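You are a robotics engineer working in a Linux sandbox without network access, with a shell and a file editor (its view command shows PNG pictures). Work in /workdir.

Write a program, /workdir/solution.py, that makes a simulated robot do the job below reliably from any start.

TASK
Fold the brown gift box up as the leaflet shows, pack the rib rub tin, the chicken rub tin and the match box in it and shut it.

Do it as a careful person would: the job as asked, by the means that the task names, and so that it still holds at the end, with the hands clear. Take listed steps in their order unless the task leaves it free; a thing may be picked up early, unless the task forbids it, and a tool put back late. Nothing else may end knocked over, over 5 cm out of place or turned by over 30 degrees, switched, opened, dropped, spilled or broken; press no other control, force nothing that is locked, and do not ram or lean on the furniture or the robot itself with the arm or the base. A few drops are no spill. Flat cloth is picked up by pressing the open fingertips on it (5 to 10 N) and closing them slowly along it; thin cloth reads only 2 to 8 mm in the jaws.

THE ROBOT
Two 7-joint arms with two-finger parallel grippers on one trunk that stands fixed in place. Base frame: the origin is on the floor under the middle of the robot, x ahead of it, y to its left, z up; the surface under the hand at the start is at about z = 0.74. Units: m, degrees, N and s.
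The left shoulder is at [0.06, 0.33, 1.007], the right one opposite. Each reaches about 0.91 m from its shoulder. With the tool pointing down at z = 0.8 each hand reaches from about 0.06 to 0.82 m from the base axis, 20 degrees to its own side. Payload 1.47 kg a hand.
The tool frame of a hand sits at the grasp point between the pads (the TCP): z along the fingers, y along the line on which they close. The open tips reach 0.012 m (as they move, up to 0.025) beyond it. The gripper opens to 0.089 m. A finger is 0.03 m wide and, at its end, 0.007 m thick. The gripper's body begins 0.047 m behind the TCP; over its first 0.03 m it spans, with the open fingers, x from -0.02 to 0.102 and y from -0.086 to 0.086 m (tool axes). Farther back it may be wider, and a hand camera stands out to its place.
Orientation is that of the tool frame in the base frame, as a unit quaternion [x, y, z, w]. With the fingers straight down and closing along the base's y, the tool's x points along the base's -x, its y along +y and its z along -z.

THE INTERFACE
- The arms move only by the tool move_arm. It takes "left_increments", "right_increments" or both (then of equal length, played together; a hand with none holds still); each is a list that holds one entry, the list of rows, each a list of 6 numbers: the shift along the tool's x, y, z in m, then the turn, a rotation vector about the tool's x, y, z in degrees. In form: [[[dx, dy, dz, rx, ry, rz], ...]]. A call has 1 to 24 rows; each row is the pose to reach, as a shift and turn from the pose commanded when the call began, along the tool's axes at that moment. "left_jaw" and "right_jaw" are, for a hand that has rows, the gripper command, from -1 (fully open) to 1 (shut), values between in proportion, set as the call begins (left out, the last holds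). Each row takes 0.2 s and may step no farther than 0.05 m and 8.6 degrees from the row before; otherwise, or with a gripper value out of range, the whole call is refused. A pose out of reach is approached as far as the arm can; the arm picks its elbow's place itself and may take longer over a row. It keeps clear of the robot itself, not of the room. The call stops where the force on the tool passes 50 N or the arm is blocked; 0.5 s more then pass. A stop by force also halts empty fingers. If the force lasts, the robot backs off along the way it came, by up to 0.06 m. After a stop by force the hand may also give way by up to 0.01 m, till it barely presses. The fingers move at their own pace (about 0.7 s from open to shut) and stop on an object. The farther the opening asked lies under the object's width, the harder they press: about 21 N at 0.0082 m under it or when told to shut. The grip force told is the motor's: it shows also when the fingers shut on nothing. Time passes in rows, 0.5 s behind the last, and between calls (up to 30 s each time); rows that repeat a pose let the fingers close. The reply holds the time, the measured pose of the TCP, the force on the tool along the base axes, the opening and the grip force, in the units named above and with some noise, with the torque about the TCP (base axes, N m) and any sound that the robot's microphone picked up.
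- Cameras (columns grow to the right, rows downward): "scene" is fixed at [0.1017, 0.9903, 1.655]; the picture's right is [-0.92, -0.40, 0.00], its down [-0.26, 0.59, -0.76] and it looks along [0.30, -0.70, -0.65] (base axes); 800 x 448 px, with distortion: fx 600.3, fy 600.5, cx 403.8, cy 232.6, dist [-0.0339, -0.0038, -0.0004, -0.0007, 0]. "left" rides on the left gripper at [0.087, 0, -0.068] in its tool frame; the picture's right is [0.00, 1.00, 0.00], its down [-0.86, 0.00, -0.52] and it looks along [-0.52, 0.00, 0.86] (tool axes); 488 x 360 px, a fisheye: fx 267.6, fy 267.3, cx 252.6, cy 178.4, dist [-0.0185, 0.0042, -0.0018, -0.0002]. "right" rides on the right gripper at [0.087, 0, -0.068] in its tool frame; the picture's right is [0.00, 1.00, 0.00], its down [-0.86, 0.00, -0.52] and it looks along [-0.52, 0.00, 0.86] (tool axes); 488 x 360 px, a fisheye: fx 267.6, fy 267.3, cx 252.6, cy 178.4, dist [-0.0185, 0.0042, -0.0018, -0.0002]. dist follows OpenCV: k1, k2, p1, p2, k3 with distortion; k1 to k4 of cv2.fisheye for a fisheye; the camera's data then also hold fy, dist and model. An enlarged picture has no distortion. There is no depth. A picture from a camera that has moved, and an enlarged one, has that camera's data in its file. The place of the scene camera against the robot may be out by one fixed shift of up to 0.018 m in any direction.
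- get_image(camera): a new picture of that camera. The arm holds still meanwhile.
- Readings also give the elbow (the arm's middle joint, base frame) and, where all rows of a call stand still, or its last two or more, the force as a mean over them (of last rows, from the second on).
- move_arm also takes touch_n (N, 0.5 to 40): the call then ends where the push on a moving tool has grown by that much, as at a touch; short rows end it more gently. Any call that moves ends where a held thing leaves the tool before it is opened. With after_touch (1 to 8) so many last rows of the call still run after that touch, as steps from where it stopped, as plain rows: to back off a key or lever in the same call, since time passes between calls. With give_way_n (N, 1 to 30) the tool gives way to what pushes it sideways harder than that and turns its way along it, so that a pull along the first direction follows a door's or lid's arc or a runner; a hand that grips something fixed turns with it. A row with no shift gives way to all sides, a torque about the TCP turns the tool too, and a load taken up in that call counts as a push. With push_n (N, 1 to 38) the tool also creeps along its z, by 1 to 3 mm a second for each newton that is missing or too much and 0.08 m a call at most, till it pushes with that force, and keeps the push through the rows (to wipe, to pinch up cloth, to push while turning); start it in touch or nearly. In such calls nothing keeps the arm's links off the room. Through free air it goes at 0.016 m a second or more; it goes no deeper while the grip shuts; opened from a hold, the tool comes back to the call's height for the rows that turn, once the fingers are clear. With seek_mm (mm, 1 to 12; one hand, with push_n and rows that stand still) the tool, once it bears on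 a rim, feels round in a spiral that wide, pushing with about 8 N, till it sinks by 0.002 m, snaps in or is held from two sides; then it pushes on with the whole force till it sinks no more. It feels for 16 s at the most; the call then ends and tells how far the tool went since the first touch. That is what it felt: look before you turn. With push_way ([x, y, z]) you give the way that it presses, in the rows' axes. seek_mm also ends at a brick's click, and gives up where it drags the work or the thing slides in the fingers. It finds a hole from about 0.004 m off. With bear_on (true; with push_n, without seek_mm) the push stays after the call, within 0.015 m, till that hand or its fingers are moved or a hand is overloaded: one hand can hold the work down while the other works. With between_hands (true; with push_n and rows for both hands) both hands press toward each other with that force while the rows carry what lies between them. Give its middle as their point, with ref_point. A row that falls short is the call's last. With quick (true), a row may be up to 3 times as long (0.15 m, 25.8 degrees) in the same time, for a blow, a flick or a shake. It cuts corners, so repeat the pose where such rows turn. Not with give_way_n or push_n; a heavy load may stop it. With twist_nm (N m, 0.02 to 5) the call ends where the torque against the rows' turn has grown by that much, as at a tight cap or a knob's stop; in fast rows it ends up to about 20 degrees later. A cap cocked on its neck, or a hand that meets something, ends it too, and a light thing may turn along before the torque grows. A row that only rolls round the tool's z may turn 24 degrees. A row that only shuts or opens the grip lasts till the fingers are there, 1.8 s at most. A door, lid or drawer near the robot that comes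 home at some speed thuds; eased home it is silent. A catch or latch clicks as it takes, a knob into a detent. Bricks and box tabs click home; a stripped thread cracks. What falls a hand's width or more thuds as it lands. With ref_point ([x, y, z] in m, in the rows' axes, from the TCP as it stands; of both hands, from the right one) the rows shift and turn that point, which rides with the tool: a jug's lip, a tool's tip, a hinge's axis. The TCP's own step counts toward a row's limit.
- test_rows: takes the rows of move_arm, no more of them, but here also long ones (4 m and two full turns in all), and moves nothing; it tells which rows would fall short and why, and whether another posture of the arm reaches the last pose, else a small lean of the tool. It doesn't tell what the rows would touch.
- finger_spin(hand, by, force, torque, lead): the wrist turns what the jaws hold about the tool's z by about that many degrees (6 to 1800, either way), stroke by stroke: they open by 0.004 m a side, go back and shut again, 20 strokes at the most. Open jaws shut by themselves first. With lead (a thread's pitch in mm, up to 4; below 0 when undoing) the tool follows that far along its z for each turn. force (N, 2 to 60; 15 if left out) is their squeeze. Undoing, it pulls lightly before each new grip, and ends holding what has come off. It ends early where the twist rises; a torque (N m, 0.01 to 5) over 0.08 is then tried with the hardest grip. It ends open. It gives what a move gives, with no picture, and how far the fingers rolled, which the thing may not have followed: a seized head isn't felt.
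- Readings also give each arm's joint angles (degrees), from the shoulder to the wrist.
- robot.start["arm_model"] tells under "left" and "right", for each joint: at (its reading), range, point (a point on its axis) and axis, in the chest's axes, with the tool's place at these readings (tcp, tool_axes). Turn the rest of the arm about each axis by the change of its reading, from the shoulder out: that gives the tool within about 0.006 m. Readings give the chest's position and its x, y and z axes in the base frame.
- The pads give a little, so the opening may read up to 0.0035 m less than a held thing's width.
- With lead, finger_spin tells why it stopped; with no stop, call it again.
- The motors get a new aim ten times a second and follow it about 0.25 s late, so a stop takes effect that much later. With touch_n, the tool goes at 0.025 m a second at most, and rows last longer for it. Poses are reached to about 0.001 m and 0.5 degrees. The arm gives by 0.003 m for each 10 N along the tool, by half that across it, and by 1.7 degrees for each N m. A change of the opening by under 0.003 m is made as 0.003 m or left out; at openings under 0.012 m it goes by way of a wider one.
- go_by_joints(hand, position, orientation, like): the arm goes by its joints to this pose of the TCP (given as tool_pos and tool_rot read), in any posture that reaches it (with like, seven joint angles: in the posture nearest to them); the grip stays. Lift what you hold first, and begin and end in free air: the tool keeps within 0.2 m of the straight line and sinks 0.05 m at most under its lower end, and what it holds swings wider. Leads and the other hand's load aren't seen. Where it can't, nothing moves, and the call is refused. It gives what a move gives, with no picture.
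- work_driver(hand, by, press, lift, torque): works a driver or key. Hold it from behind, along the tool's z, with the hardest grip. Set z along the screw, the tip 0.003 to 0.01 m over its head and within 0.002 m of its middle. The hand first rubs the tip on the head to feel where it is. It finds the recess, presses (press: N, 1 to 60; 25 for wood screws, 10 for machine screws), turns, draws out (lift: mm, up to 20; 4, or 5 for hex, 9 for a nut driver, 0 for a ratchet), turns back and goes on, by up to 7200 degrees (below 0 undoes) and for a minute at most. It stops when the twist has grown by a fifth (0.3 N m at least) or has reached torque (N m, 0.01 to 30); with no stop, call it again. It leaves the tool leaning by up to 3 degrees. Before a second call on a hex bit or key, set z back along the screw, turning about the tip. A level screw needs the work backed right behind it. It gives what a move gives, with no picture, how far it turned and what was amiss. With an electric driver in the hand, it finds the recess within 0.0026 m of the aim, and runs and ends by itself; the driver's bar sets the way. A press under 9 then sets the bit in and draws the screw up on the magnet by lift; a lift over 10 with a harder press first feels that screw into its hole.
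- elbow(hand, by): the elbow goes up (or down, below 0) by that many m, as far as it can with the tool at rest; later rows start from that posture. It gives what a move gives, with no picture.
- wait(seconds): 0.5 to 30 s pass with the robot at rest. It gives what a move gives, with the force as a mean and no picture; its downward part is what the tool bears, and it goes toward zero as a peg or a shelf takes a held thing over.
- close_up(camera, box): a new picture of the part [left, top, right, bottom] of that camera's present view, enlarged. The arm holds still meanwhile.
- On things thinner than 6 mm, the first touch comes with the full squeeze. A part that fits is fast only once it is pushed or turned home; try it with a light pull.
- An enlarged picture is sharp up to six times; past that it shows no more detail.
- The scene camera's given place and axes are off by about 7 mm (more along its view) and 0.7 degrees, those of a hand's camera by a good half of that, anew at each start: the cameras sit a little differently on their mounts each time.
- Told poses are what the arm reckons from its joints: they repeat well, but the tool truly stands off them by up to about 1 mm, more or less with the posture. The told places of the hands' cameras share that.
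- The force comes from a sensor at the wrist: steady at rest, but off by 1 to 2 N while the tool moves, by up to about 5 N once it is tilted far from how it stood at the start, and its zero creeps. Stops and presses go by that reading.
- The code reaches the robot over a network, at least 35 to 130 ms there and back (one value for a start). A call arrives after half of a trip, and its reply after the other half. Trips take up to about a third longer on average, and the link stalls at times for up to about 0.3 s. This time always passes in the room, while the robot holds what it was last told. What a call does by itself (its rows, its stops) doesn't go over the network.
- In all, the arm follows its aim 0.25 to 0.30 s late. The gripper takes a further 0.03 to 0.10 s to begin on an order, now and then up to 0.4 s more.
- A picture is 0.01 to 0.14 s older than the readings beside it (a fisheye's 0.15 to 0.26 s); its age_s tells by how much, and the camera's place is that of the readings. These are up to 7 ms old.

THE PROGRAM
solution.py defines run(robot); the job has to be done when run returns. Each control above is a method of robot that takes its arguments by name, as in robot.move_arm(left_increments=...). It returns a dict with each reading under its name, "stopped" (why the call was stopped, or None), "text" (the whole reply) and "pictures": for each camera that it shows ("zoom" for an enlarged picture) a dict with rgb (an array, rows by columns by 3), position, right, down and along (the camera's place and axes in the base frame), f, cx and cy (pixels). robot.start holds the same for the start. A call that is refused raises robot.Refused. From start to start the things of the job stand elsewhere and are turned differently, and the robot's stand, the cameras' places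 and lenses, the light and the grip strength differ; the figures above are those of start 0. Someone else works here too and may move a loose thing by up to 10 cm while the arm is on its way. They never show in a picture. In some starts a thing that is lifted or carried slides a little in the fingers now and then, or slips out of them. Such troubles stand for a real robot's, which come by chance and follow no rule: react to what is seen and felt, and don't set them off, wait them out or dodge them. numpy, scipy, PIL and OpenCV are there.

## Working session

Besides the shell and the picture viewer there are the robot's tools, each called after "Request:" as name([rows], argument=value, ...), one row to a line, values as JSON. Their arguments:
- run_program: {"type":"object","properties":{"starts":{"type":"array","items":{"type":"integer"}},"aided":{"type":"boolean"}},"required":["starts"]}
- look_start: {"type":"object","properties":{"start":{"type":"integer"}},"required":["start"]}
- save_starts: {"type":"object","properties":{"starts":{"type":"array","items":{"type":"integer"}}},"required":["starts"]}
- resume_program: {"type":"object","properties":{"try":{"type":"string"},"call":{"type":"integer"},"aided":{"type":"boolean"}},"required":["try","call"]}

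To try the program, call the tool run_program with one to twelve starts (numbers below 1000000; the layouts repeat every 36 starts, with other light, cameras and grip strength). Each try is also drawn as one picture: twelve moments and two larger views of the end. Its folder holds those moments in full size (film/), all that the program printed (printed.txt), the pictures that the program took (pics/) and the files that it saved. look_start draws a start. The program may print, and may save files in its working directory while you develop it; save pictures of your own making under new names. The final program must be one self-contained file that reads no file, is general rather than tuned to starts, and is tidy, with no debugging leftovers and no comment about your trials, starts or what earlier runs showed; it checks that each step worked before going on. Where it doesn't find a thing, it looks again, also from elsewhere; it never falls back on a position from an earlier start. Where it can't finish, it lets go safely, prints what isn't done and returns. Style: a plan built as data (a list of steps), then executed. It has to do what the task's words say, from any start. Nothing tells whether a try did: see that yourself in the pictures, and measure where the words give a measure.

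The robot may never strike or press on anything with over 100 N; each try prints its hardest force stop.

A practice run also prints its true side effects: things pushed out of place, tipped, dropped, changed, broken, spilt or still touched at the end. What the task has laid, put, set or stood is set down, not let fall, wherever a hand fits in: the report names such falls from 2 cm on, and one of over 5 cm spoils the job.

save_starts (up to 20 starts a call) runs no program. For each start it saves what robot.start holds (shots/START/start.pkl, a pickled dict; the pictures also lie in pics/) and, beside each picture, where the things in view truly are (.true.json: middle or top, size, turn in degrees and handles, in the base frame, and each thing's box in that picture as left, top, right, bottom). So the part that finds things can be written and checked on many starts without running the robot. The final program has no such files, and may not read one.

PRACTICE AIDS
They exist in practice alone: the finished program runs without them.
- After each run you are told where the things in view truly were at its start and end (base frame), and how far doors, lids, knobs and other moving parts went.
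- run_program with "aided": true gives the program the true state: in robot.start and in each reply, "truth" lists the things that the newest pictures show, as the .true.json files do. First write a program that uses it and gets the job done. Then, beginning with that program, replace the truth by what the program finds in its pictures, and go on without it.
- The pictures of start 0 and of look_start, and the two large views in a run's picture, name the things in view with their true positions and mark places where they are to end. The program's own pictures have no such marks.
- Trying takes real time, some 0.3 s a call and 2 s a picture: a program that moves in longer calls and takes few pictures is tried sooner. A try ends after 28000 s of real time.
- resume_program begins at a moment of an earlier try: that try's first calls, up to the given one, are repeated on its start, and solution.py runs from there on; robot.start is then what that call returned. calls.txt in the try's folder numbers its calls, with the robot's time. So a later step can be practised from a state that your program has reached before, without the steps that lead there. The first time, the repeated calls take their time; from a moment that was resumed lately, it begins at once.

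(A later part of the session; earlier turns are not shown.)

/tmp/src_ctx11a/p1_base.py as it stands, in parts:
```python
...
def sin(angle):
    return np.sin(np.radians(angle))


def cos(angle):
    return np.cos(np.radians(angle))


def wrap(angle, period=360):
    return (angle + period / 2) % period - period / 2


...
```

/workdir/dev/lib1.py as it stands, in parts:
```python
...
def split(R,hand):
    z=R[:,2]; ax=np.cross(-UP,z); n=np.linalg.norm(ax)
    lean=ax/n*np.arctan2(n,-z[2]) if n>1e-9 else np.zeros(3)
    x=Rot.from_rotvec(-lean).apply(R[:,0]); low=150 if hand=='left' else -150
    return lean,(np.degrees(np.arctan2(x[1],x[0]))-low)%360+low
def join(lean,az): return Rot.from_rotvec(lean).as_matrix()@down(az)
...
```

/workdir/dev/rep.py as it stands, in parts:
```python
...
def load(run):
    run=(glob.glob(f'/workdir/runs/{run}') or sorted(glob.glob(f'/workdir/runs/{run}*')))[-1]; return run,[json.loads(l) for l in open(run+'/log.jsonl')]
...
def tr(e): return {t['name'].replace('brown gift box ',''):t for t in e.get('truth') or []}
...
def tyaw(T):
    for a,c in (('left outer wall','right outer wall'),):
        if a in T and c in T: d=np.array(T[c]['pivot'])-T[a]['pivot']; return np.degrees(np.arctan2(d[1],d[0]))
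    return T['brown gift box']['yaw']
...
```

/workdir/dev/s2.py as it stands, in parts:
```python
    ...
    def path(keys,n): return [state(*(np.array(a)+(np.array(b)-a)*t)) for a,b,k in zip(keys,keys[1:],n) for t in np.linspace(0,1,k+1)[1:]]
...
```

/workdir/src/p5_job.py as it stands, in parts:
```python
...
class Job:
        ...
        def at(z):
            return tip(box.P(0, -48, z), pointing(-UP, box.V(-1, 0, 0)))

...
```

View /workdir/runs/054_start127/film.png

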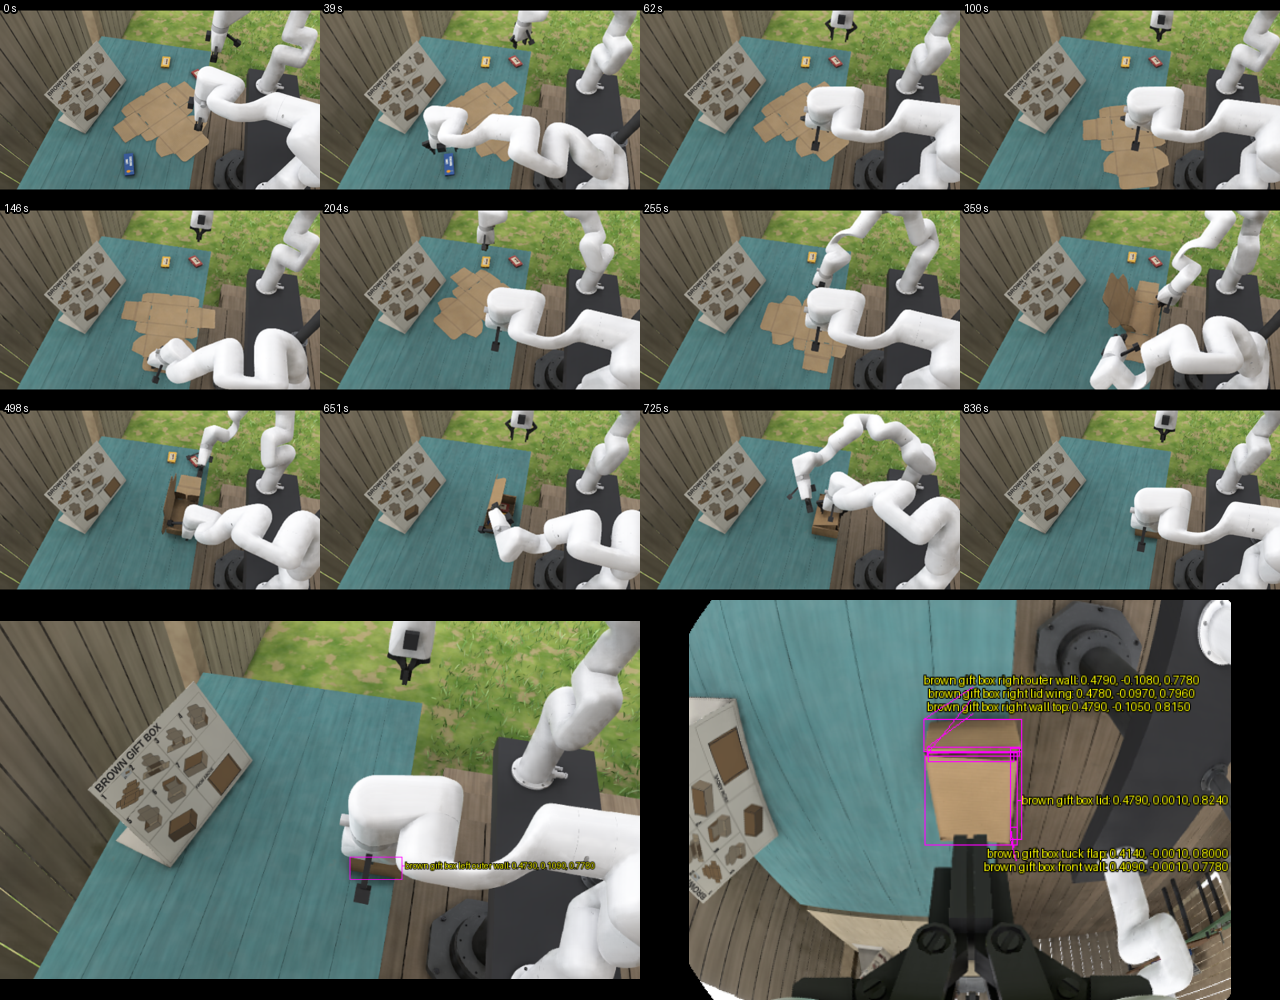

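```bash
cd /workdir && python3 dev/inbox.py 054 | cut -c1-220; cat dev/inbox.py; cat /tmp/tk.py; python3 /tmp/tk.py 054 | cut -c1-200 | head -40
```

```text
054_start121 {'mb': [-70, 4, 10, -1], 'rrt': [63, 6, 10, 1], 'crt': [-6, 5, 10, 0]} {'l': 90, 'tf': 90, 'llw': 89, 'rlw': 89, 'liw': 93, 'riw': 93}
054_start125 {'mb': [-70, 5, 10, -1], 'rrt': [65, 9, 10, 4], 'crt': [-3, 3, 10, 0]} {'l': 90, 'tf': 90, 'llw': 89, 'rlw': 89, 'liw': 93, 'riw': 92}
054_start127 {'mb': [-73, 7, 10, -2], 'rrt': [66, 9, 10, 1], 'crt': [-3, 5, 10, -1]} {'l': 83, 'tf': 96, 'llw': 89, 'rlw': 89, 'liw': 94, 'riw': 93}
054_start128 {'mb': [-73, 6, 10, -1], 'rrt': [62, 9, 10, 1], 'crt': [-5, 9, 10, 0]} {'l': 90, 'tf': 90, 'llw': 89, 'rlw': 89, 'liw': 93, 'riw': 93}
054_start134 {'mb': [-71, 3, 10, 0], 'rrt': [62, 4, 10, 1], 'crt': [-5, 4, 10, 0]} {'l': 90, 'tf': 90, 'llw': 89, 'rlw': 89, 'liw': 90, 'riw': 92}
054_start136 {'mb': [-70, 4, 10, -2], 'rrt': [65, 5, 10, 1], 'crt': [-3, 3, 10, 0]} {'l': 90, 'tf': 89, 'llw': 89, 'rlw': 89, 'liw': 92, 'riw': 92}
054_start137 {'mb': [-69, 5, 10, -1], 'rrt': [64, 1, 10, 0], 'crt': [-5, 2, 10, -1]} {'l': 90, 'tf': 89, 'llw': 89, 'rlw': 89, 'liw': 92, 'riw': 91}
054_start138 {'mb': [-69, 6, 10, -1], 'rrt': [63, 3, 10, 1], 'crt': [-3, 3, 10, 0]} {'l': 90, 'tf': 90, 'llw': 89, 'rlw': 89, 'liw': 92, 'riw': 92}
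054_start139 {'mb': [-70, 4, 10, -2], 'rrt': [63, 2, 10, 0], 'crt': [-3, 2, 10, -1]} {'l': 90, 'tf': 89, 'llw': 89, 'rlw': 89, 'liw': 92, 'riw': 92}
054_start143 {'mb': [-69, 5, 10, -1], 'rrt': [63, 3, 10, 3], 'crt': [-5, 1, 10, 1]} {'l': 90, 'tf': 90, 'llw': 89, 'rlw': 89, 'liw': 94, 'riw': 93}
"""inbox.py RUN...: the items' true places in the box, and the state at the end."""
import sys; _a=sys.argv[1:]; __name__='m'; exec(open('/workdir/dev/rep.py').read())
def final(run):
    run,L=load(run); T={}; rel={}
    for e in L:
        if e['kind']=='call':
            now=tr(e); T.update(now); b=now.get('brown gift box')
            for n in ('match box','rib rub tin','chicken rub tin'):
                if n in now and b and 'left outer wall' in T:
                    y=tyaw(T); c,s=np.cos(np.radians(y)),np.sin(np.radians(y)); d=(np.array(now[n]['centre'])-b['centre'])*1000
                    rel[short(n)]=I([c*d[0]+s*d[1],-s*d[0]+c*d[1],d[2],wrap(now[n]['yaw']-y-90,180)])
    A=angles(T); print(run.split('/')[-1],rel,{k:A.get(k) for k in ('l','tf','llw','rlw','liw','riw')})
for r in _a:
    for d in sorted(glob.glob(f'/workdir/runs/{r}*')): final(d.split('/')[-1])
import sys; sys.path.insert(0,'/workdir/dev')
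from rep import *
for run in sys.argv[1:]:
    _,L=load(run); print(run)
    for e in L:
        if e['kind']=='call' and e['at'] and (e['at'][0].startswith(('tuck','press_lid')) or (len(e['at'])>1 and e['at'][-1].startswith('tuck') and e['call']=='go_by_joints')):
            T=tr(e); A=angles(T); r=e['r']
            if e['call']=='move_arm' or e['at'][0].startswith('stand'): print('  ',e['n'],e['at'][0],{k:A.get(k) for k in ('l','tf','fw','bw')},I(np.array(T.get('brown gift box',{'centre':[0]*3})['centre'])*1000),I(r['left_contact_force']),I(r['right_contact_force']),round(r['left_opening']*1000,1),(r['stopped'] or '')[:50])
054
   336 tuck:1409 {'l': 2, 'tf': None, 'fw': None, 'bw': 91} [476, -2, 741] [0, 0, 0] [1, 0, 0] 85.1 
   338 tuck:1411 {'l': 2, 'tf': 50, 'fw': None, 'bw': 91} [476, -2, 741] [0, 0, -1] [1, 0, 0] 85.1 
   339 tuck:1414 {'l': 56, 'tf': 110, 'fw': 90, 'bw': 91} [478, -3, 741] [-4, 0, 3] [2, -1, 0] 86.4 
   340 tuck:1417 {'l': 68, 'tf': 107, 'fw': 90, 'bw': 91} [466, -2, 741] [2, 2, 10] [1, 0, 0] 86.7 
   341 tuck:1418 {'l': 71, 'tf': 103, 'fw': 90, 'bw': 91} [459, -1, 741] [0, 0, 0] [1, 0, -1] 88.8 
   342 stand_by:814 {'l': 71, 'tf': 103, 'fw': 90, 'bw': 91} [459, -1, 741] [0, 0, 0] [1, -1, 0] 88.8 
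   343 stand_by:814 {'l': None, 'tf': None, 'fw': None, 'bw': None} [459, -1, 741] [0, 0, 0] [1, 0, -1] 88.8 
   348 press_lid:1432 {'l': 71, 'tf': 103, 'fw': 90, 'bw': None} [459, -1, 741] [0, 0, 0] [1, 0, -1] 0.0 
   349 press_lid:1433 {'l': 90, 'tf': 90, 'fw': 89, 'bw': None} [459, -1, 741] [0, 0, 1] [0, 0, 0] 0.0 
```

```bash
cd /workdir && cat src/p3_see.py
```

```text
# ---------------------------------------------------------------- seeing

# Colours as logarithms of red and of blue over green, counted from the table's colour.
TONES = {'table': (0, 0), 'card': (0.53, -0.25), 'red': (1.0, -0.05), 'yellow': (0.5, -0.68),
         'blue': (0.02, 0.41), 'grey': (0.38, -0.03), 'green': (0.15, -0.6)}
CELL = 0.004
GRID = np.stack(np.meshgrid(np.arange(0, 1.2, CELL), np.arange(-0.8, 0.8, CELL), [TABLE], indexing='ij'), -1)[:, :, 0]


class Fit(namedtuple('Fit', 'thing found wrong')):
    """A thing fitted to pictures: how many points of its outline were found, how many lie on bare table."""

    @property
    def score(self):
        return self.found - 3 * self.wrong

    def sound(self, least):
        return self.found >= least and self.wrong < 0.2 * self.found


def sample(image, pixels, how=cv2.INTER_LINEAR):
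    return cv2.remap(image, pixels.astype(np.float32), None, how)


def cell_of(points):
    """Points of the room as (column, row) of the table map."""
    return np.round((points - GRID[0, 0])[..., 1::-1] / CELL).astype(np.int32)


def footprint(thing, margin=0.0):
    """The cells of the table map that a thing covers, grown by a margin."""
    cells = np.zeros(GRID.shape[:2], np.uint8)
    for ring in thing.rings(cell_of(thing.rim()[0])):
        cv2.fillPoly(cells, [ring], 1)
    return clearance(cells) <= margin


def clearance(cells):
    """For each cell of the table map, how far the nearest of the given cells is."""
    return cv2.distanceTransform((cells == 0).astype(np.uint8), cv2.DIST_L2, 5) * CELL


class View:
    """A picture from a hand's fisheye camera."""

    def __init__(self, hand, picture, mount):
        self.hand, self.picture, self.mount = hand, picture, mount
        self.rgb = cv2.GaussianBlur(picture['rgb'].astype(np.float32), (0, 0), 0.6)
        logs = np.log(self.rgb + 4)
        tone = logs[..., ::2] - logs[..., 1:2]
        teal = (np.abs(tone - (-0.38, 0.03)) < 0.18).all(-1) & (self.rgb[..., 1] > 50)
        tone -= np.median(tone[teal], axis=0) if teal.sum() > 2000 else (-0.38, 0.03)
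        offs = {name: np.linalg.norm(tone - centre, axis=-1) for name, centre in TONES.items()}
        nearest = np.minimum.reduce(list(offs.values()))
        lit = self.rgb.max(-1) > 30
        self.masks = {name: ((off == nearest) & (off < 0.3) & lit).astype(np.uint8) for name, off in offs.items()}
        self.masks['other'] = 1 - self.masks['table']

    def camera(self):
        """The camera's place and axes, corrected for how it sits on its mount."""
        axes = np.column_stack([self.picture[axis] for axis in ('right', 'down', 'along')])
        return self.picture['position'] + axes @ self.mount[:3], axes @ cv2.Rodrigues(self.mount[3:])[0]

    def project(self, points):
        eye, axes = self.camera()
        ray = (points - eye) @ axes
        radius = np.hypot(ray[..., 0], ray[..., 1]) + 1e-12
        angle = np.minimum(np.arctan2(radius, ray[..., 2]), 1.6)
        angle = angle * np.polyval([*self.picture['dist'][::-1], 1], angle ** 2)
        focus = np.array([self.picture['f'], self.picture['fy']])
        return ray[..., :2] * (angle / radius)[..., None] * focus + (self.picture['cx'], self.picture['cy'])

    def shows(self, pixels):
        return ((pixels > 4) & (pixels < np.array(self.rgb.shape[1::-1]) - 5)).all(-1)

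    def cover(self, thing):
        """The pixels that a thing would cover."""
        cover = np.zeros(self.rgb.shape[:2], np.uint8)
        for face in self.project(thing.rim()[:2]):
            for ring in thing.rings(np.round(face * 16).astype(np.int32)):
                cv2.fillPoly(cover, [ring], 1, shift=4)
        return cover

    def outline(self, thing):
        """Where a thing's outline would lie: which points of its rim, on which face, facing which way."""
        lower, upper, tangents = thing.rim()
        faces, cover = np.array([self.project(lower), self.project(upper)]), self.cover(thing)
        along = self.project(lower + tangents * 1e-3) - faces[0]
        normals = along[:, ::-1] * (1, -1) / (np.linalg.norm(along, axis=1, keepdims=True) + 1e-9)
        index, normals = np.tile(np.arange(len(lower)), 2), np.vstack([normals, -normals])
        face = (((faces[1] - faces[0])[index] * normals).sum(1) > 0).astype(int)
        pixels = faces[face, index]
        probes = pixels[:, None] + normals[:, None] * np.array([-3, 2.5, 4])[:, None]
        keep = (sample(cover, probes, cv2.INTER_NEAREST) == (1, 0, 0)).all(1) & self.shows(pixels)
        return face[keep], index[keep], pixels[keep], normals[keep]

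    def bare(self, thing):
        """For the points of a thing's outline, whether the table shows inside."""
        _, _, pixels, normals = self.outline(thing)
        column, row = np.round(pixels - 3 * normals).astype(int).T
        return self.masks['table'][row, column] > 0

    def borders(self, pixels, normals, reach, inner):
        """How far along each normal the nearest change from `inner` to table lies (nan for none)."""
        if not len(pixels):
            return np.zeros(0)
        run = np.arange(-reach - 3, reach + 3.1, 0.5)
        line = pixels[:, None] + normals[:, None] * run[:, None]
        rgb = sample(self.rgb, line)
        inside, middle, outside = rgb[:, :-12], rgb[:, 6:-6], rgb[:, 12:]
        level = ((middle - (inside + outside) / 2) * (inside - outside)).sum(-1)
        fits = (sample(self.masks[inner], line[:, :-12], cv2.INTER_NEAREST)
                & sample(self.masks['table'], line[:, 12:], cv2.INTER_NEAREST)
                & self.shows(line[:, 6:-6]) & (np.linalg.norm(inside - outside, axis=-1) > 20))
        crossing = (fits[:, :-1] & fits[:, 1:]).astype(bool) & (level[:, :-1] >= 0) & (level[:, 1:] < 0)
        at = run[6:-7] + 0.5 * level[:, :-1] / np.maximum(level[:, :-1] - level[:, 1:], 1e-6)
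        at = np.where(crossing, at, np.inf)
        nearest = at[np.arange(len(at)), np.abs(at).argmin(1)]
        return np.where(np.isfinite(nearest), nearest, np.nan)


def fit(views, guess, inner, bends=(), slack=(0.02, 10), reaches=(24, 16, 10, 6, 4, 3, 3), calibrate=False):
    """Moves and bends a thing until its outline lies on the borders with the table in the views.

    `slack` says how far it may have shifted and turned, `bends` how far each crease may be off.
    With `calibrate` the cameras' places on their mounts are adjusted too.
    """
    bends = dict(bends)
    mounts = list({view.hand: view.mount for view in views}.values()) if calibrate else []
    spread = np.array([slack[0], slack[0], slack[1], 0.5, *bends.values(), *([0.004] * 3 + [0.008] * 3) * len(mounts)])

    def state(x):
        x = x * spread
        for mount, values in zip(mounts, x[4 + len(bends):].reshape(-1, 6)):
            mount[:] = values
        angles = {name: guess.angle(name) + by for name, by in zip(bends, x[4:])}
        return Thing(guess.plates, guess.c + [x[0], x[1], 0], rot(UP, x[2]) @ guess.R, {**guess.angles, **angles})

    def across(x, outlines):
        rim = state(x).rim()
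        return np.concatenate([(view.project(rim[face, index]) * normals).sum(1) + x[3] * spread[3]
                               for view, (face, index, _, normals) in zip(views, outlines)])

    x = np.zeros(len(spread))
    for reach in reaches:
        thing = state(x)
        outlines = [view.outline(thing) for view in views]
        errors = np.concatenate([view.borders(*outline[2:], reach, inner) for view, outline in zip(views, outlines)])
        seen = np.isfinite(errors)
        errors, now = errors[seen] - x[3] * spread[3], across(x, outlines)
        slopes = np.column_stack([(across(x + step, outlines) - now)[seen] for step in np.eye(len(x)) * 0.01]) / 0.01
        change = np.zeros(len(x))
        for _ in range(4):
            weights = (1 + ((errors - slopes @ change) / (reach / 3)) ** 2) ** -2 / max(1, reach / 4) ** 2
            normal = slopes.T @ (slopes * weights[:, None]) + np.eye(len(x))
            change = np.linalg.solve(normal, slopes.T @ (errors * weights) - x)
        x = x + change
    thing = state(x)
    found = int((np.abs(errors - slopes @ change) < 1.5).sum())
    wrong = sum(view.bare(thing).sum() for view in views)
    return Fit(thing, found, int(wrong))


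def table_map(views, colour, height=0.0):
    """For each cell of the table, in what share of the views that see it plainly it has this colour."""
    votes, voters = np.zeros(GRID.shape[:2]), np.zeros(GRID.shape[:2])
    for view in views:
        pixels = view.project(GRID + UP * height)
        plain = sum(mask for name, mask in view.masks.items() if name not in ('grey', 'other'))
        nearness = np.linalg.norm(GRID - view.camera()[0], axis=-1) ** -3
        votes += sample(view.masks[colour], pixels, cv2.INTER_NEAREST) * nearness
        voters += sample(plain, pixels, cv2.INTER_NEAREST) * nearness
    return votes / np.maximum(voters, 1e-6)


def find_edge(views):
    """The x of the table's near edge."""
    table = cv2.medianBlur((table_map(views, 'table') > 0.5).astype(np.uint8), 5)[:, np.abs(GRID[0, :, 1]) < 0.55]
    require(table.any(0).mean() > 0.3, 'the table is not in view')
    edge = np.percentile(table.argmax(0)[table.any(0)], 30) * CELL
    found = []
    for view in views:
        if view.camera()[0][0] > edge + 0.05:
            line = np.array([(edge, y, TABLE) for y in np.arange(-0.4, 0.4, 0.005)])
            pixels = view.project(line)
            inward = (view.project(line + (0.001, 0, 0)) - pixels) / 0.001
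            scale = np.linalg.norm(inward, axis=1)
            found += list(edge + view.borders(pixels, inward / scale[:, None], 8, 'other') / scale)
    require(np.isfinite(found).sum() > 20, "the table's edge is not in view")
    return float(np.nanmedian(found))


def find_blank(views, edge):
    """Searches the whole table for the flat blank."""
    score = (table_map(views, 'card') - table_map(views, 'table')) * (GRID[..., 0] > edge)
    score = cv2.resize(score.astype(np.float32), None, fx=0.5, fy=0.5, interpolation=cv2.INTER_AREA)
    middle = GRID[GRID.shape[0] // 2, GRID.shape[1] // 2]
    best = []
    for yaw in range(0, 360, 5):
        flat = BLANK.laid(middle, yaw)
        pattern = (2.0 * footprint(flat) - footprint(flat, 0.03))[::2, ::2]
        match = cv2.filter2D(score, -1, pattern.astype(np.float32), borderType=cv2.BORDER_CONSTANT)
        row, column = np.unravel_index(match.argmax(), match.shape)
        best.append((match.max(), yaw, GRID[2 * row, 2 * column]))
    _, yaw, place = max(best, key=lambda entry: entry[0])
    return BLANK.laid(place, yaw)


def best_of(fits):
    return max(fits, key=lambda result: result.score, default=None)


def find_box(views, guess, ways, edge):
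    """Finds the box near where it is thought to be, or else farther off; gives None if it is not in view.

    `ways` are other ways in which it may be folded.
    """
    def settle(start):
        bends = [name for name in ('front', 'back', 'lid', 'flap') if start.angle(name if name == 'front' else 'back')]
        return fit(views, start, 'card', dict.fromkeys(bends, 4))

    def settle_any(start):
        return best_of(settle(start.bent(way)) for way in ({}, *ways))

    best = settle_any(guess)
    if not best.sound(60):
        if guess.angle('back'):
            starts = [guess.moved((x, y, 0)) for x, y in product(np.arange(-0.1, 0.11, 0.05), repeat=2)]
        else:
            starts = [find_blank(views, edge).bent(guess.angles)]
        rough = best_of(fit(views, start, 'card', slack=(0.03, 15), reaches=(24, 20, 12, 8, 4)) for start in starts)
        best = settle_any(rough.thing)
    return best.thing if best.sound(60) else None


def left_behind(views, before, after, edge):
    """Whether card rather than table shows where the box was before a fold and is not after it."""
    table = block(470, 1100, 1).laid((edge + 0.245, 0), 0)
    card = bare = 0
    for view in views:
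        freed = view.cover(before) & view.cover(table) & ~cv2.dilate(view.cover(after), np.ones((3, 3)))
        card, bare = card + (view.masks['card'] & freed).sum(), bare + (view.masks['table'] & freed).sum()
    return card > bare + 10


def patches(cells):
    """The rectangles round the patches of a map: middle as (row, column), area, and turn of the long side."""
    cells = cv2.morphologyEx(cells.astype(np.uint8), cv2.MORPH_CLOSE, np.ones((5, 5)))
    for contour in cv2.findContours(cells, cv2.RETR_EXTERNAL, cv2.CHAIN_APPROX_NONE)[0]:
        (column, row), (across, along), angle = cv2.minAreaRect(contour)
        yield np.array([row, column]), cv2.contourArea(cv2.convexHull(contour)), 90 * (across > along) - angle


def fit_item(views, guess):
    return fit(views, guess, 'other', slack=(0.01, 10), reaches=(12, 8, 5, 3, 3))


def find_item(views, name, region):
    """Looks for an item within a region of the table map; gives None if it is not there."""
    item = ITEMS[name]
    size = item.length * item.width * 1e-6 / CELL ** 2
    cells = (table_map(views, item.colour, item.height / 1000) > 0.4) & region
    best = best_of(fit_item(views, block(*item[1:]).laid(GRID[0, 0, :2] + middle * CELL, yaw + turn))
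                   for middle, area, yaw in patches(cells) if 0.3 < area / size < 2 for turn in (0, 90))
    return best.thing if best and best.sound(15) else None


def find_packed(views, name, box):
    """The place on the box's floor where an item's colour shows; None if it is not in the box."""
    item = ITEMS[name]
    floor = np.stack(np.meshgrid(np.arange(-104, 105, 2), np.arange(-66, 67, 2), [CARD + item.height],
                                 indexing='ij'), -1)[:, :, 0]
    seen = []
    for view in views:
        cells = sample(view.masks[item.colour], view.project(box.c + floor @ box.R.T / 1000), cv2.INTER_NEAREST)
        seen += patches(cv2.morphologyEx(cells, cv2.MORPH_OPEN, np.ones((3, 3))))
    middle, area, _ = max(seen, key=lambda patch: patch[1], default=(None, 0, None))
    return floor[0, 0, :2] + 2 * middle if 4 * area > 0.4 * item.length * item.width else None
```

```bash
cd /workdir && cat > /tmp/gap.py <<'E'
import sys,glob; sys.path.insert(0,'/workdir/dev')
from rep import *
N=('match box','rib rub tin','chicken rub tin')
for d in sorted(sum([glob.glob(f'/workdir/runs/{r}_*') for r in sys.argv[1:]],[])):
    run,L=load(d.split('/')[-1]); T={}; step=0; out=[]; snap={}
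    def rel(p):
        y=tyaw(T); c,s=np.cos(np.radians(y)),np.sin(np.radians(y)); d=(np.array(p)-T['brown gift box']['centre'])*1000
        return np.array([c*d[0]+s*d[1],-s*d[0]+c*d[1],d[2]+1.4])
    def it(n): return f"{rel(T[n]['centre'])[0]:.0f}/{wrap(T[n]['yaw']-tyaw(T)-90,180):+.0f}"
    P=[]
    for e in L:
        if e['kind']=='step':
            step=e['step']
            if step in(12,13,16): snap[step]=' '.join(it(n) for n in N[:2 if step==12 else 3])
        if e['kind']!='call': continue
        T.update(tr(e)); at=e['at'][0]
        if at.startswith('push_along') and e['args'].get('touch_n') is None and len(e['args'])==1:
            h='left' if 'left_increments' in e['args'] else 'right'
            P.append((step,round(rel(e['r'][h+'_tool_pos'])[0]+(4 if step==11 else -4),1)))
        if step==12 and at.startswith('set_down') and e['args'].get('touch_n'):
            q=rel(e['r']['right_tool_pos']); out=[f"tcp x {q[0]:.0f} z {q[2]:.1f} crt z {rel(T[N[2]]['centre'])[2]:.1f}"]
    print(run[-12:],[p[1] for p in P],'|',' | '.join(snap.values()),'|',*out)
E
python3 /tmp/gap.py 053 054 051
```

```text
051_start108 [np.float64(-32.6), np.float64(22.4)] | -70/+0 62/+0 | -70/+0 62/+0 -4/+0 | -68/+1 63/+1 -2/+2 | tcp x -3 z 35.0 crt z 15.4
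051_start109 [np.float64(-33.0), np.float64(22.0)] | -69/-1 62/+0 | -70/-1 61/+0 -5/+0 | -70/-0 61/+1 -5/-0 | tcp x -5 z 33.9 crt z 14.4
051_start110 [np.float64(-32.7), np.float64(21.8)] | -68/-1 63/+1 | -68/-1 63/+0 -3/+0 | -68/-0 63/+1 -3/+1 | tcp x -4 z 34.7 crt z 15.4
051_start111 [np.float64(-31.6), np.float64(21.6)] | -67/-1 61/+1 | -68/-1 62/+1 -4/-0 | -69/-2 61/+0 -5/+0 | tcp x -5 z 34.0 crt z 14.4
051_start112 [np.float64(-32.2), np.float64(22.1)] | -67/-1 62/-0 | -67/-1 61/-0 -5/-0 | -66/-1 63/-0 -4/+1 | tcp x -6 z 34.4 crt z 15.4
051_start113 [np.float64(-32.2), np.float64(23.2)] | -68/-2 63/-1 | -68/-2 62/-1 -4/-1 | -68/-1 63/-0 -4/-0 | tcp x -4 z 34.7 crt z 13.4
051_start114 [np.float64(-32.4), np.float64(22.4)] | -69/-1 62/+1 | -69/-1 64/+1 -5/-0 | -70/-2 63/+1 -5/+0 | tcp x -5 z 33.6 crt z 13.4
051_start115 [np.float64(-31.2), np.float64(23.1)] | -68/-1 62/+0 | -68/-2 62/+0 -4/-1 | -67/-1 64/+1 -3/-0 | tcp x -3 z 34.2 crt z 14.4
051_start116 [np.float64(-32.7), np.float64(21.8)] | -69/-1 62/+0 | -69/-1 62/+0 -5/+0 | -69/-1 62/+1 -5/+1 | tcp x -5 z 36.2 crt z 14.4
051_start117 [np.float64(-31.7), np.float64(22.1)] | -69/-1 62/+1 | -69/-1 62/+1 -4/-0 | -69/-0 62/+1 -4/-0 | tcp x -4 z 34.2 crt z 14.4
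051_start119 [np.float64(-32.4), np.float64(23.8)] | -69/-1 65/+1 | -69/-1 64/+1 -2/-0 | -69/-1 64/+1 -2/+0 | tcp x -2 z 34.0 crt z 14.4
051_start131 [np.float64(-32.8), np.float64(22.6)] | -68/-1 62/+1 | -68/-1 62/+0 -4/+0 | -69/-2 62/+0 -4/+0 | tcp x -4 z 33.9 crt z 14.4
053_start120 [np.float64(-31.9), np.float64(24.2)] | -67/-0 62/+1 | -67/-1 62/+0 -5/+0 | -67/-0 63/+2 -4/+1 | tcp x -4 z 34.3 crt z 14.4
053_start121 [np.float64(-32.4), np.float64(21.3)] | -67/-1 62/+1 | -67/-2 60/+0 -6/-1 | -67/-1 61/+1 -6/-1 | tcp x -6 z 34.7 crt z 15.4
053_start122 [np.float64(-32.8), np.float64(23.4)] | -69/-1 63/+4 | -69/-1 64/+4 -2/-0 | -70/-0 63/+5 -2/+1 | tcp x -2 z 33.3 crt z 13.4
053_start124 [np.float64(-32.1), np.float64(22.3)] | -67/-1 62/+1 | -68/-1 61/+1 -4/-0 | -68/-1 62/+2 -4/-0 | tcp x -4 z 34.4 crt z 14.4
053_start125 [np.float64(-33.3), np.float64(22.9)] | -70/-1 63/+2 | -73/-1 66/+2 -5/-1 | -73/-1 66/+3 -6/+0 | tcp x -6 z 32.6 crt z 11.4
053_start127 [np.float64(-33.1), np.float64(22.3)] | -69/-1 63/+1 | -69/-1 63/+1 -4/-0 | -70/-1 63/+1 -4/+0 | tcp x -5 z 33.6 crt z 14.4
053_start128 [np.float64(-32.0), np.float64(21.9)] | -70/-2 63/+0 | -72/-2 68/+1 -5/+0 | -72/-1 68/+3 -5/+1 | tcp x -5 z 31.5 crt z 11.4
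053_start129 [np.float64(-31.9), np.float64(21.8)] | -69/-1 62/+0 | -69/-1 62/+0 -3/+0 | -69/-1 62/+0 -3/+0 | tcp x -4 z 34.3 crt z 14.4
053_start130 [np.float64(-33.3), np.float64(22.5)] | -68/-2 62/+0 | -68/-2 62/+0 -4/-1 | -68/-2 63/+0 -4/-1 | tcp x -4 z 34.3 crt z 14.4
053_start133 [np.float64(-32.0), np.float64(22.5)] | -69/-1 63/+1 | -68/-2 63/+0 -2/-1 | -69/-1 64/+1 -2/-0 | tcp x -2 z 34.5 crt z 14.4
053_start134 [np.float64(-31.7), np.float64(22.4)] | -68/-1 60/+1 | -68/-2 60/+0 -6/-1 | -68/-1 60/+1 -6/-0 | tcp x -5 z 34.0 crt z 14.4
053_start135 [np.float64(-31.6), np.float64(21.7)] | -68/-0 60/+1 | -67/-1 60/+0 -5/+0 | -68/-0 60/+1 -6/-0 | tcp x -5 z 34.2 crt z 14.4
054_start121 [np.float64(-32.2), np.float64(21.2)] | -68/-1 62/+1 | -68/-1 61/+1 -7/+0 | -68/-1 62/+1 -6/+0 | tcp x -7 z 34.7 crt z 14.4
054_start125 [np.float64(-33.1), np.float64(22.3)] | -68/-1 61/+3 | -69/-1 64/+4 -4/-0 | -68/-1 64/+4 -3/+0 | tcp x -4 z 35.5 crt z 14.4
054_start127 [np.float64(-32.2), np.float64(23.1)] | -69/-1 62/+2 | -69/-1 63/+2 -3/+1 | -69/-1 63/+2 -3/+1 | tcp x -3 z 33.8 crt z 13.4
054_start128 [np.float64(-32.3), np.float64(22.0)] | -69/-1 62/+1 | -69/-1 61/+1 -4/-0 | -70/-1 61/+1 -5/+0 | tcp x -5 z 34.4 crt z 13.4
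054_start134 [np.float64(-31.6), np.float64(22.2)] | -68/+0 61/+0 | -68/+0 61/+0 -5/+0 | -68/-0 61/+1 -5/-0 | tcp x -5 z 34.0 crt z 14.4
054_start136 [np.float64(-33.0), np.float64(23.2)] | -68/-1 62/+1 | -68/-1 62/+1 -4/+0 | -69/-1 62/+1 -4/-0 | tcp x -4 z 34.1 crt z 13.4
054_start137 [np.float64(-31.3), np.float64(23.0)] | -67/-0 62/-0 | -67/-0 62/-0 -5/-0 | -67/+1 62/+1 -5/+1 | tcp x -5 z 34.3 crt z 14.4
054_start138 [np.float64(-31.8), np.float64(21.8)] | -67/-0 62/+1 | -68/-1 62/+1 -4/-0 | -68/-1 62/+1 -3/+0 | tcp x -4 z 35.0 crt z 15.4
054_start139 [np.float64(-31.0), np.float64(22.5)] | -67/-1 63/+0 | -68/-1 63/+0 -3/-1 | -68/-0 63/+1 -3/-0 | tcp x -4 z 34.1 crt z 14.4
054_start143 [np.float64(-32.2), np.float64(22.7)] | -67/-1 62/+3 | -68/-1 61/+3 -5/+1 | -67/-1 62/+2 -4/+0 | tcp x -4 z 34.5 crt z 15.4
```

```bash
cd /workdir && cat > /tmp/sl.py <<'E'
import sys,glob; sys.path.insert(0,'/workdir/dev')
from rep import *
N=('match box','rib rub tin','chicken rub tin')
for r in sys.argv[1:]:
    run,L=load(r); T={}; step=0; last=None; print(r)
    for e in L:
        if e['kind']=='step': step=e['step']
        if e['kind']!='call': continue
        now=tr(e); T.update(now)
        if step<16 or 'brown gift box' not in now: continue
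        y=tyaw(T); c,s=np.cos(np.radians(y)),np.sin(np.radians(y)); o=[]
        for n in N:
            if n in now: d=(np.array(now[n]['centre'])-now['brown gift box']['centre'])*1000; o.append(f"{c*d[0]+s*d[1]:.0f},{-s*d[0]+c*d[1]:.0f}/{wrap(now[n]['yaw']-y-90,180):+.0f}")
            else: o.append('-')
        if o!=last and o!=['-']*3: print('  ',e['n'],e['at'][0],f'{y:.1f}',now['brown gift box']['yaw'],o)
        last=o
E
python3 /tmp/sl.py 054_start127 054_start128 054_start121 | head -50
```

```text
054_start127
   391 draw_back:880 -90.5 -90.0 ['-69,4/-1', '63,9/+2', '-3,3/+1']
   392 draw_back:883 -90.3 -90.0 ['-69,5/-2', '63,8/+1', '-3,3/+0']
   401 tuck:1414 -91.6 -91.0 ['-70,4/-0', '63,10/+2', '-3,4/+1']
   402 tuck:1417 -87.6 -90.0 ['-72,9/-4', '63,5/-1', '-4,4/-3']
   403 tuck:1418 -87.6 -90.0 ['-72,7/-3', '64,6/-0', '-3,4/-2']
   404 stand_by:814 -92.1 -90.0 ['-72,1/+1', '64,11/+4', '-3,4/+2']
   405 stand_by:814 -89.7 -90.0 ['-72,4/-1', '64,9/+2', '-3,4/-0']
   413 tuck:1414 -91.6 -90.0 ['-72,3/+1', '65,11/+3', '-3,4/+2']
   414 tuck:1417 -91.9 -90.0 ['-72,4/-0', '65,10/+3', '-3,4/+1']
   415 tuck:1417 -88.4 -89.0 ['-74,7/-3', '66,8/+0', '-3,5/-1']
   416 tuck:1418 -87.4 -88.0 ['-74,7/-3', '66,8/+0', '-3,5/-2']
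   417 stand_by:814 -88.4 -88.0 ['-74,6/-2', '66,9/+1', '-3,5/-1']
   440 press_lid:1433 -88.4 -88.0 ['-74,7/-2', '66,9/+1', '-3,5/-1']
   448 press_lid:1433 -88.4 -88.0 ['-73,7/-2', '66,9/+1', '-3,5/-1']
054_start128
   304 draw_back:880 -90.3 -90.0 ['-70,6/-1', '61,8/+1', '-4,8/+0']
   314 tuck:1414 -90.8 -90.0 ['-70,5/-1', '62,9/+1', '-4,8/+1']
   315 tuck:1417 -87.3 -90.0 ['-73,9/-4', '62,6/-2', '-5,9/-3']
   317 stand_by:814 -91.9 -90.0 ['-73,4/+1', '62,11/+3', '-5,9/+2']
   318 stand_by:814 -89.7 -90.0 ['-73,6/-1', '62,9/+1', '-5,9/-0']
054_start121
   305 draw_back:880 -90.3 -90.0 ['-68,4/-1', '62,5/+1', '-6,4/+0']
   315 tuck:1414 -91.1 -91.0 ['-68,3/+0', '63,6/+2', '-6,4/+1']
   316 tuck:1417 -87.9 -90.0 ['-70,6/-3', '63,4/-1', '-6,4/-2']
   317 tuck:1418 -87.9 -90.0 ['-70,7/-3', '63,4/-1', '-6,5/-2']
   318 stand_by:814 -92.1 -90.0 ['-70,1/+1', '63,8/+3', '-6,5/+2']
   319 stand_by:814 -90.3 -90.0 ['-70,4/-1', '63,6/+1', '-6,5/+0']
   322 pictures:844 -90.3 -90.0 ['-70,4/-1', '63,6/+1', '-']
```

```bash
cd /workdir && for d in runs/051_* runs/053_* runs/054_*; do python3 dev/rep.py $(basename $d) 10 13 | grep packed; done | sed 's/[][,]/ /g' | awk '{k=$2; e=$4-$7; n[k]++; s[k]+=e; if(!(k in lo)||e<lo[k])lo[k]=e; if(!(k in hi)||e>hi[k])hi[k]=e} END{for(k in n) print k,n[k],s[k]/n[k],lo[k],hi[k]}'; cat dev/dbg.py
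```

```text
rrt 34 -3.52941 -6 -1
crt 34 0.558824 -6 7
mb 34 2.38235 0 4


# ---- development harness
import json, sys, time
RESUME = None
STOP = 99
TRUE = {'front': 'front wall', 'back': 'back wall', 'lid': 'lid', 'flap': 'tuck flap'}
for _s in HANDS:
    TRUE.update({f'{_s} front ear': f'{_s} front ear', f'{_s} back ear': f'{_s} back ear', f'{_s} outer': f'{_s} outer wall', f'{_s} top': f'{_s} wall top', f'{_s} inner': f'{_s} inner wall', f'{_s} wing': f'{_s} lid wing'})
def _plain(v):
    if isinstance(v, Thing): return dict(c=v.c.tolist(), R=v.R.tolist(), a={k: float(x) for k, x in v.angles.items()})
    if isinstance(v, (np.ndarray, np.generic)): return v.tolist()
    if callable(v): return v.__name__
    return str(v)
class Tap:
    def __init__(s, robot):
        s._r = robot; s.start = robot.start; s.Refused = robot.Refused; s.n = RESUME['n'] if RESUME else 0; s.f = open('log.jsonl', 'w'); s.t = robot.start['time']
    def log(s, **d): s.f.write(json.dumps(dict(n=s.n, **d), default=_plain) + '\n'); s.f.flush()
    def __getattr__(s, name):
        def f(**k):
            fr = sys._getframe(); at = []
            while fr:
                if fr.f_code.co_name in vars(Job): at.append(f'{fr.f_code.co_name}:{fr.f_lineno}')
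                fr = fr.f_back
            aim = {h: [*s.job.arms.aim[h].p, *Rotation.from_matrix(s.job.arms.aim[h].R).as_quat()] for h in HANDS}
            try: r = getattr(s._r, name)(**k)
            except s.Refused as e: s.log(kind='refused', at=at, call=name, why=str(e)); raise
            s.n += 1; s.t = r.get('time', s.t)
            last = {a: (b[0][-1] if a.endswith('increments') else b) for a, b in k.items()}
            s.log(kind='call', at=at, call=name, args=last, aim=aim, truth=r.get('truth'), heard=[l for l in r['text'].split('\n') if l.startswith(('heard', 'stops so'))], more=[l for l in r['text'].split('\n') if not l.startswith(('heard', 'stops so', 'left_', 'right_', 'time', 'chest', 'stopped'))],
                  r={a: b for a, b in r.items() if a.startswith(('left_', 'right_', 'time', 'stopped'))})
            return r
        return f
_find_box, _fit, _find_item, _find_packed, _fit_item = find_box, fit, find_item, find_packed, fit_item
def run(robot):
    global find_box, fit, find_item, find_packed, fit_item
    tap = Tap(robot); job = tap.job = Job(tap); arms = job.arms; first = 0; fits = []
    def fit(*a, **k): fits.append(_fit(*a, **k)); return fits[-1]
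    def find_box(views, guess, *a, **k):
        fits.clear(); t = time.process_time(); r = _find_box(views, guess, *a, **k)
        tap.log(kind='look', guess=guess, box=r, found=([f for f in fits if f.thing is r] or fits)[-1].found, wrong=([f for f in fits if f.thing is r] or fits)[-1].wrong, fits=len(fits), cpu=time.process_time() - t, mounts=arms.mounts, hands=[v.hand for v in views]); return r
    def find_item(views, name, *a, **k):
        fits.clear(); r = _find_item(views, name, *a, **k); tap.log(kind='item', name=name, item=r, fits=[(f.found, f.wrong) for f in fits]); return r
    def find_packed(views, name, box):
        r = _find_packed(views, name, box); tap.log(kind='packed', name=name, at=r); return r
    def fit_item(views, guess):
        r = _fit_item(views, guess)
        if guess.c[2] > TABLE + 0.01: tap.log(kind='inhand', guess=guess, item=r.thing, found=r.found, wrong=r.wrong)
        return r
    if RESUME:
        S = RESUME; first = S['step']; mk = lambda plates, d: Thing(plates, d['c'], np.array(d['R']), d['a'])
        job.edge = S['edge']; job.box = mk(BLANK.plates, S['box']); job.items = {n: mk(block(*ITEMS[n][1:]).plates, d) for n, d in S['items'].items()}
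        S['held'] = ['hold_front', 'right'] if S['held'] == ['hold_front'] else S['held']; job.held = S['held'] and (S['held'][0] and getattr(Job, S['held'][0]), *S['held'][1:]); arms.holding = S['holding']; arms.unsure = set(S['unsure'])
        arms.aim = {h: Pose(np.array(p), np.array(R)) for h, (p, R) in S['aim'].items()}; arms.mounts = {h: np.array(m) for h, m in S['mounts'].items()}
        for k, v in S.get('more', {}).items(): setattr(job, k, v)
    for i, step in list(enumerate(PLAN))[first:STOP]:
        tap.log(kind='step', step=i, what=step.what, t=tap.t, edge=job.edge, box=job.box, items=job.items, held=job.held, holding=arms.holding, unsure=list(arms.unsure), aim=arms.aim, mounts=arms.mounts,
                more={k: v for k, v in vars(job).items() if k in ('packed',)})
        if not carry_out(job, step): print('GAVE UP at', i); return
    tap.log(kind='step', step=min(STOP, len(PLAN)), what='end', t=tap.t, edge=job.edge, box=job.box, items=job.items, held=job.held, holding=arms.holding, unsure=list(arms.unsure), aim=arms.aim, mounts=arms.mounts)
    print('end', tap.t)
```

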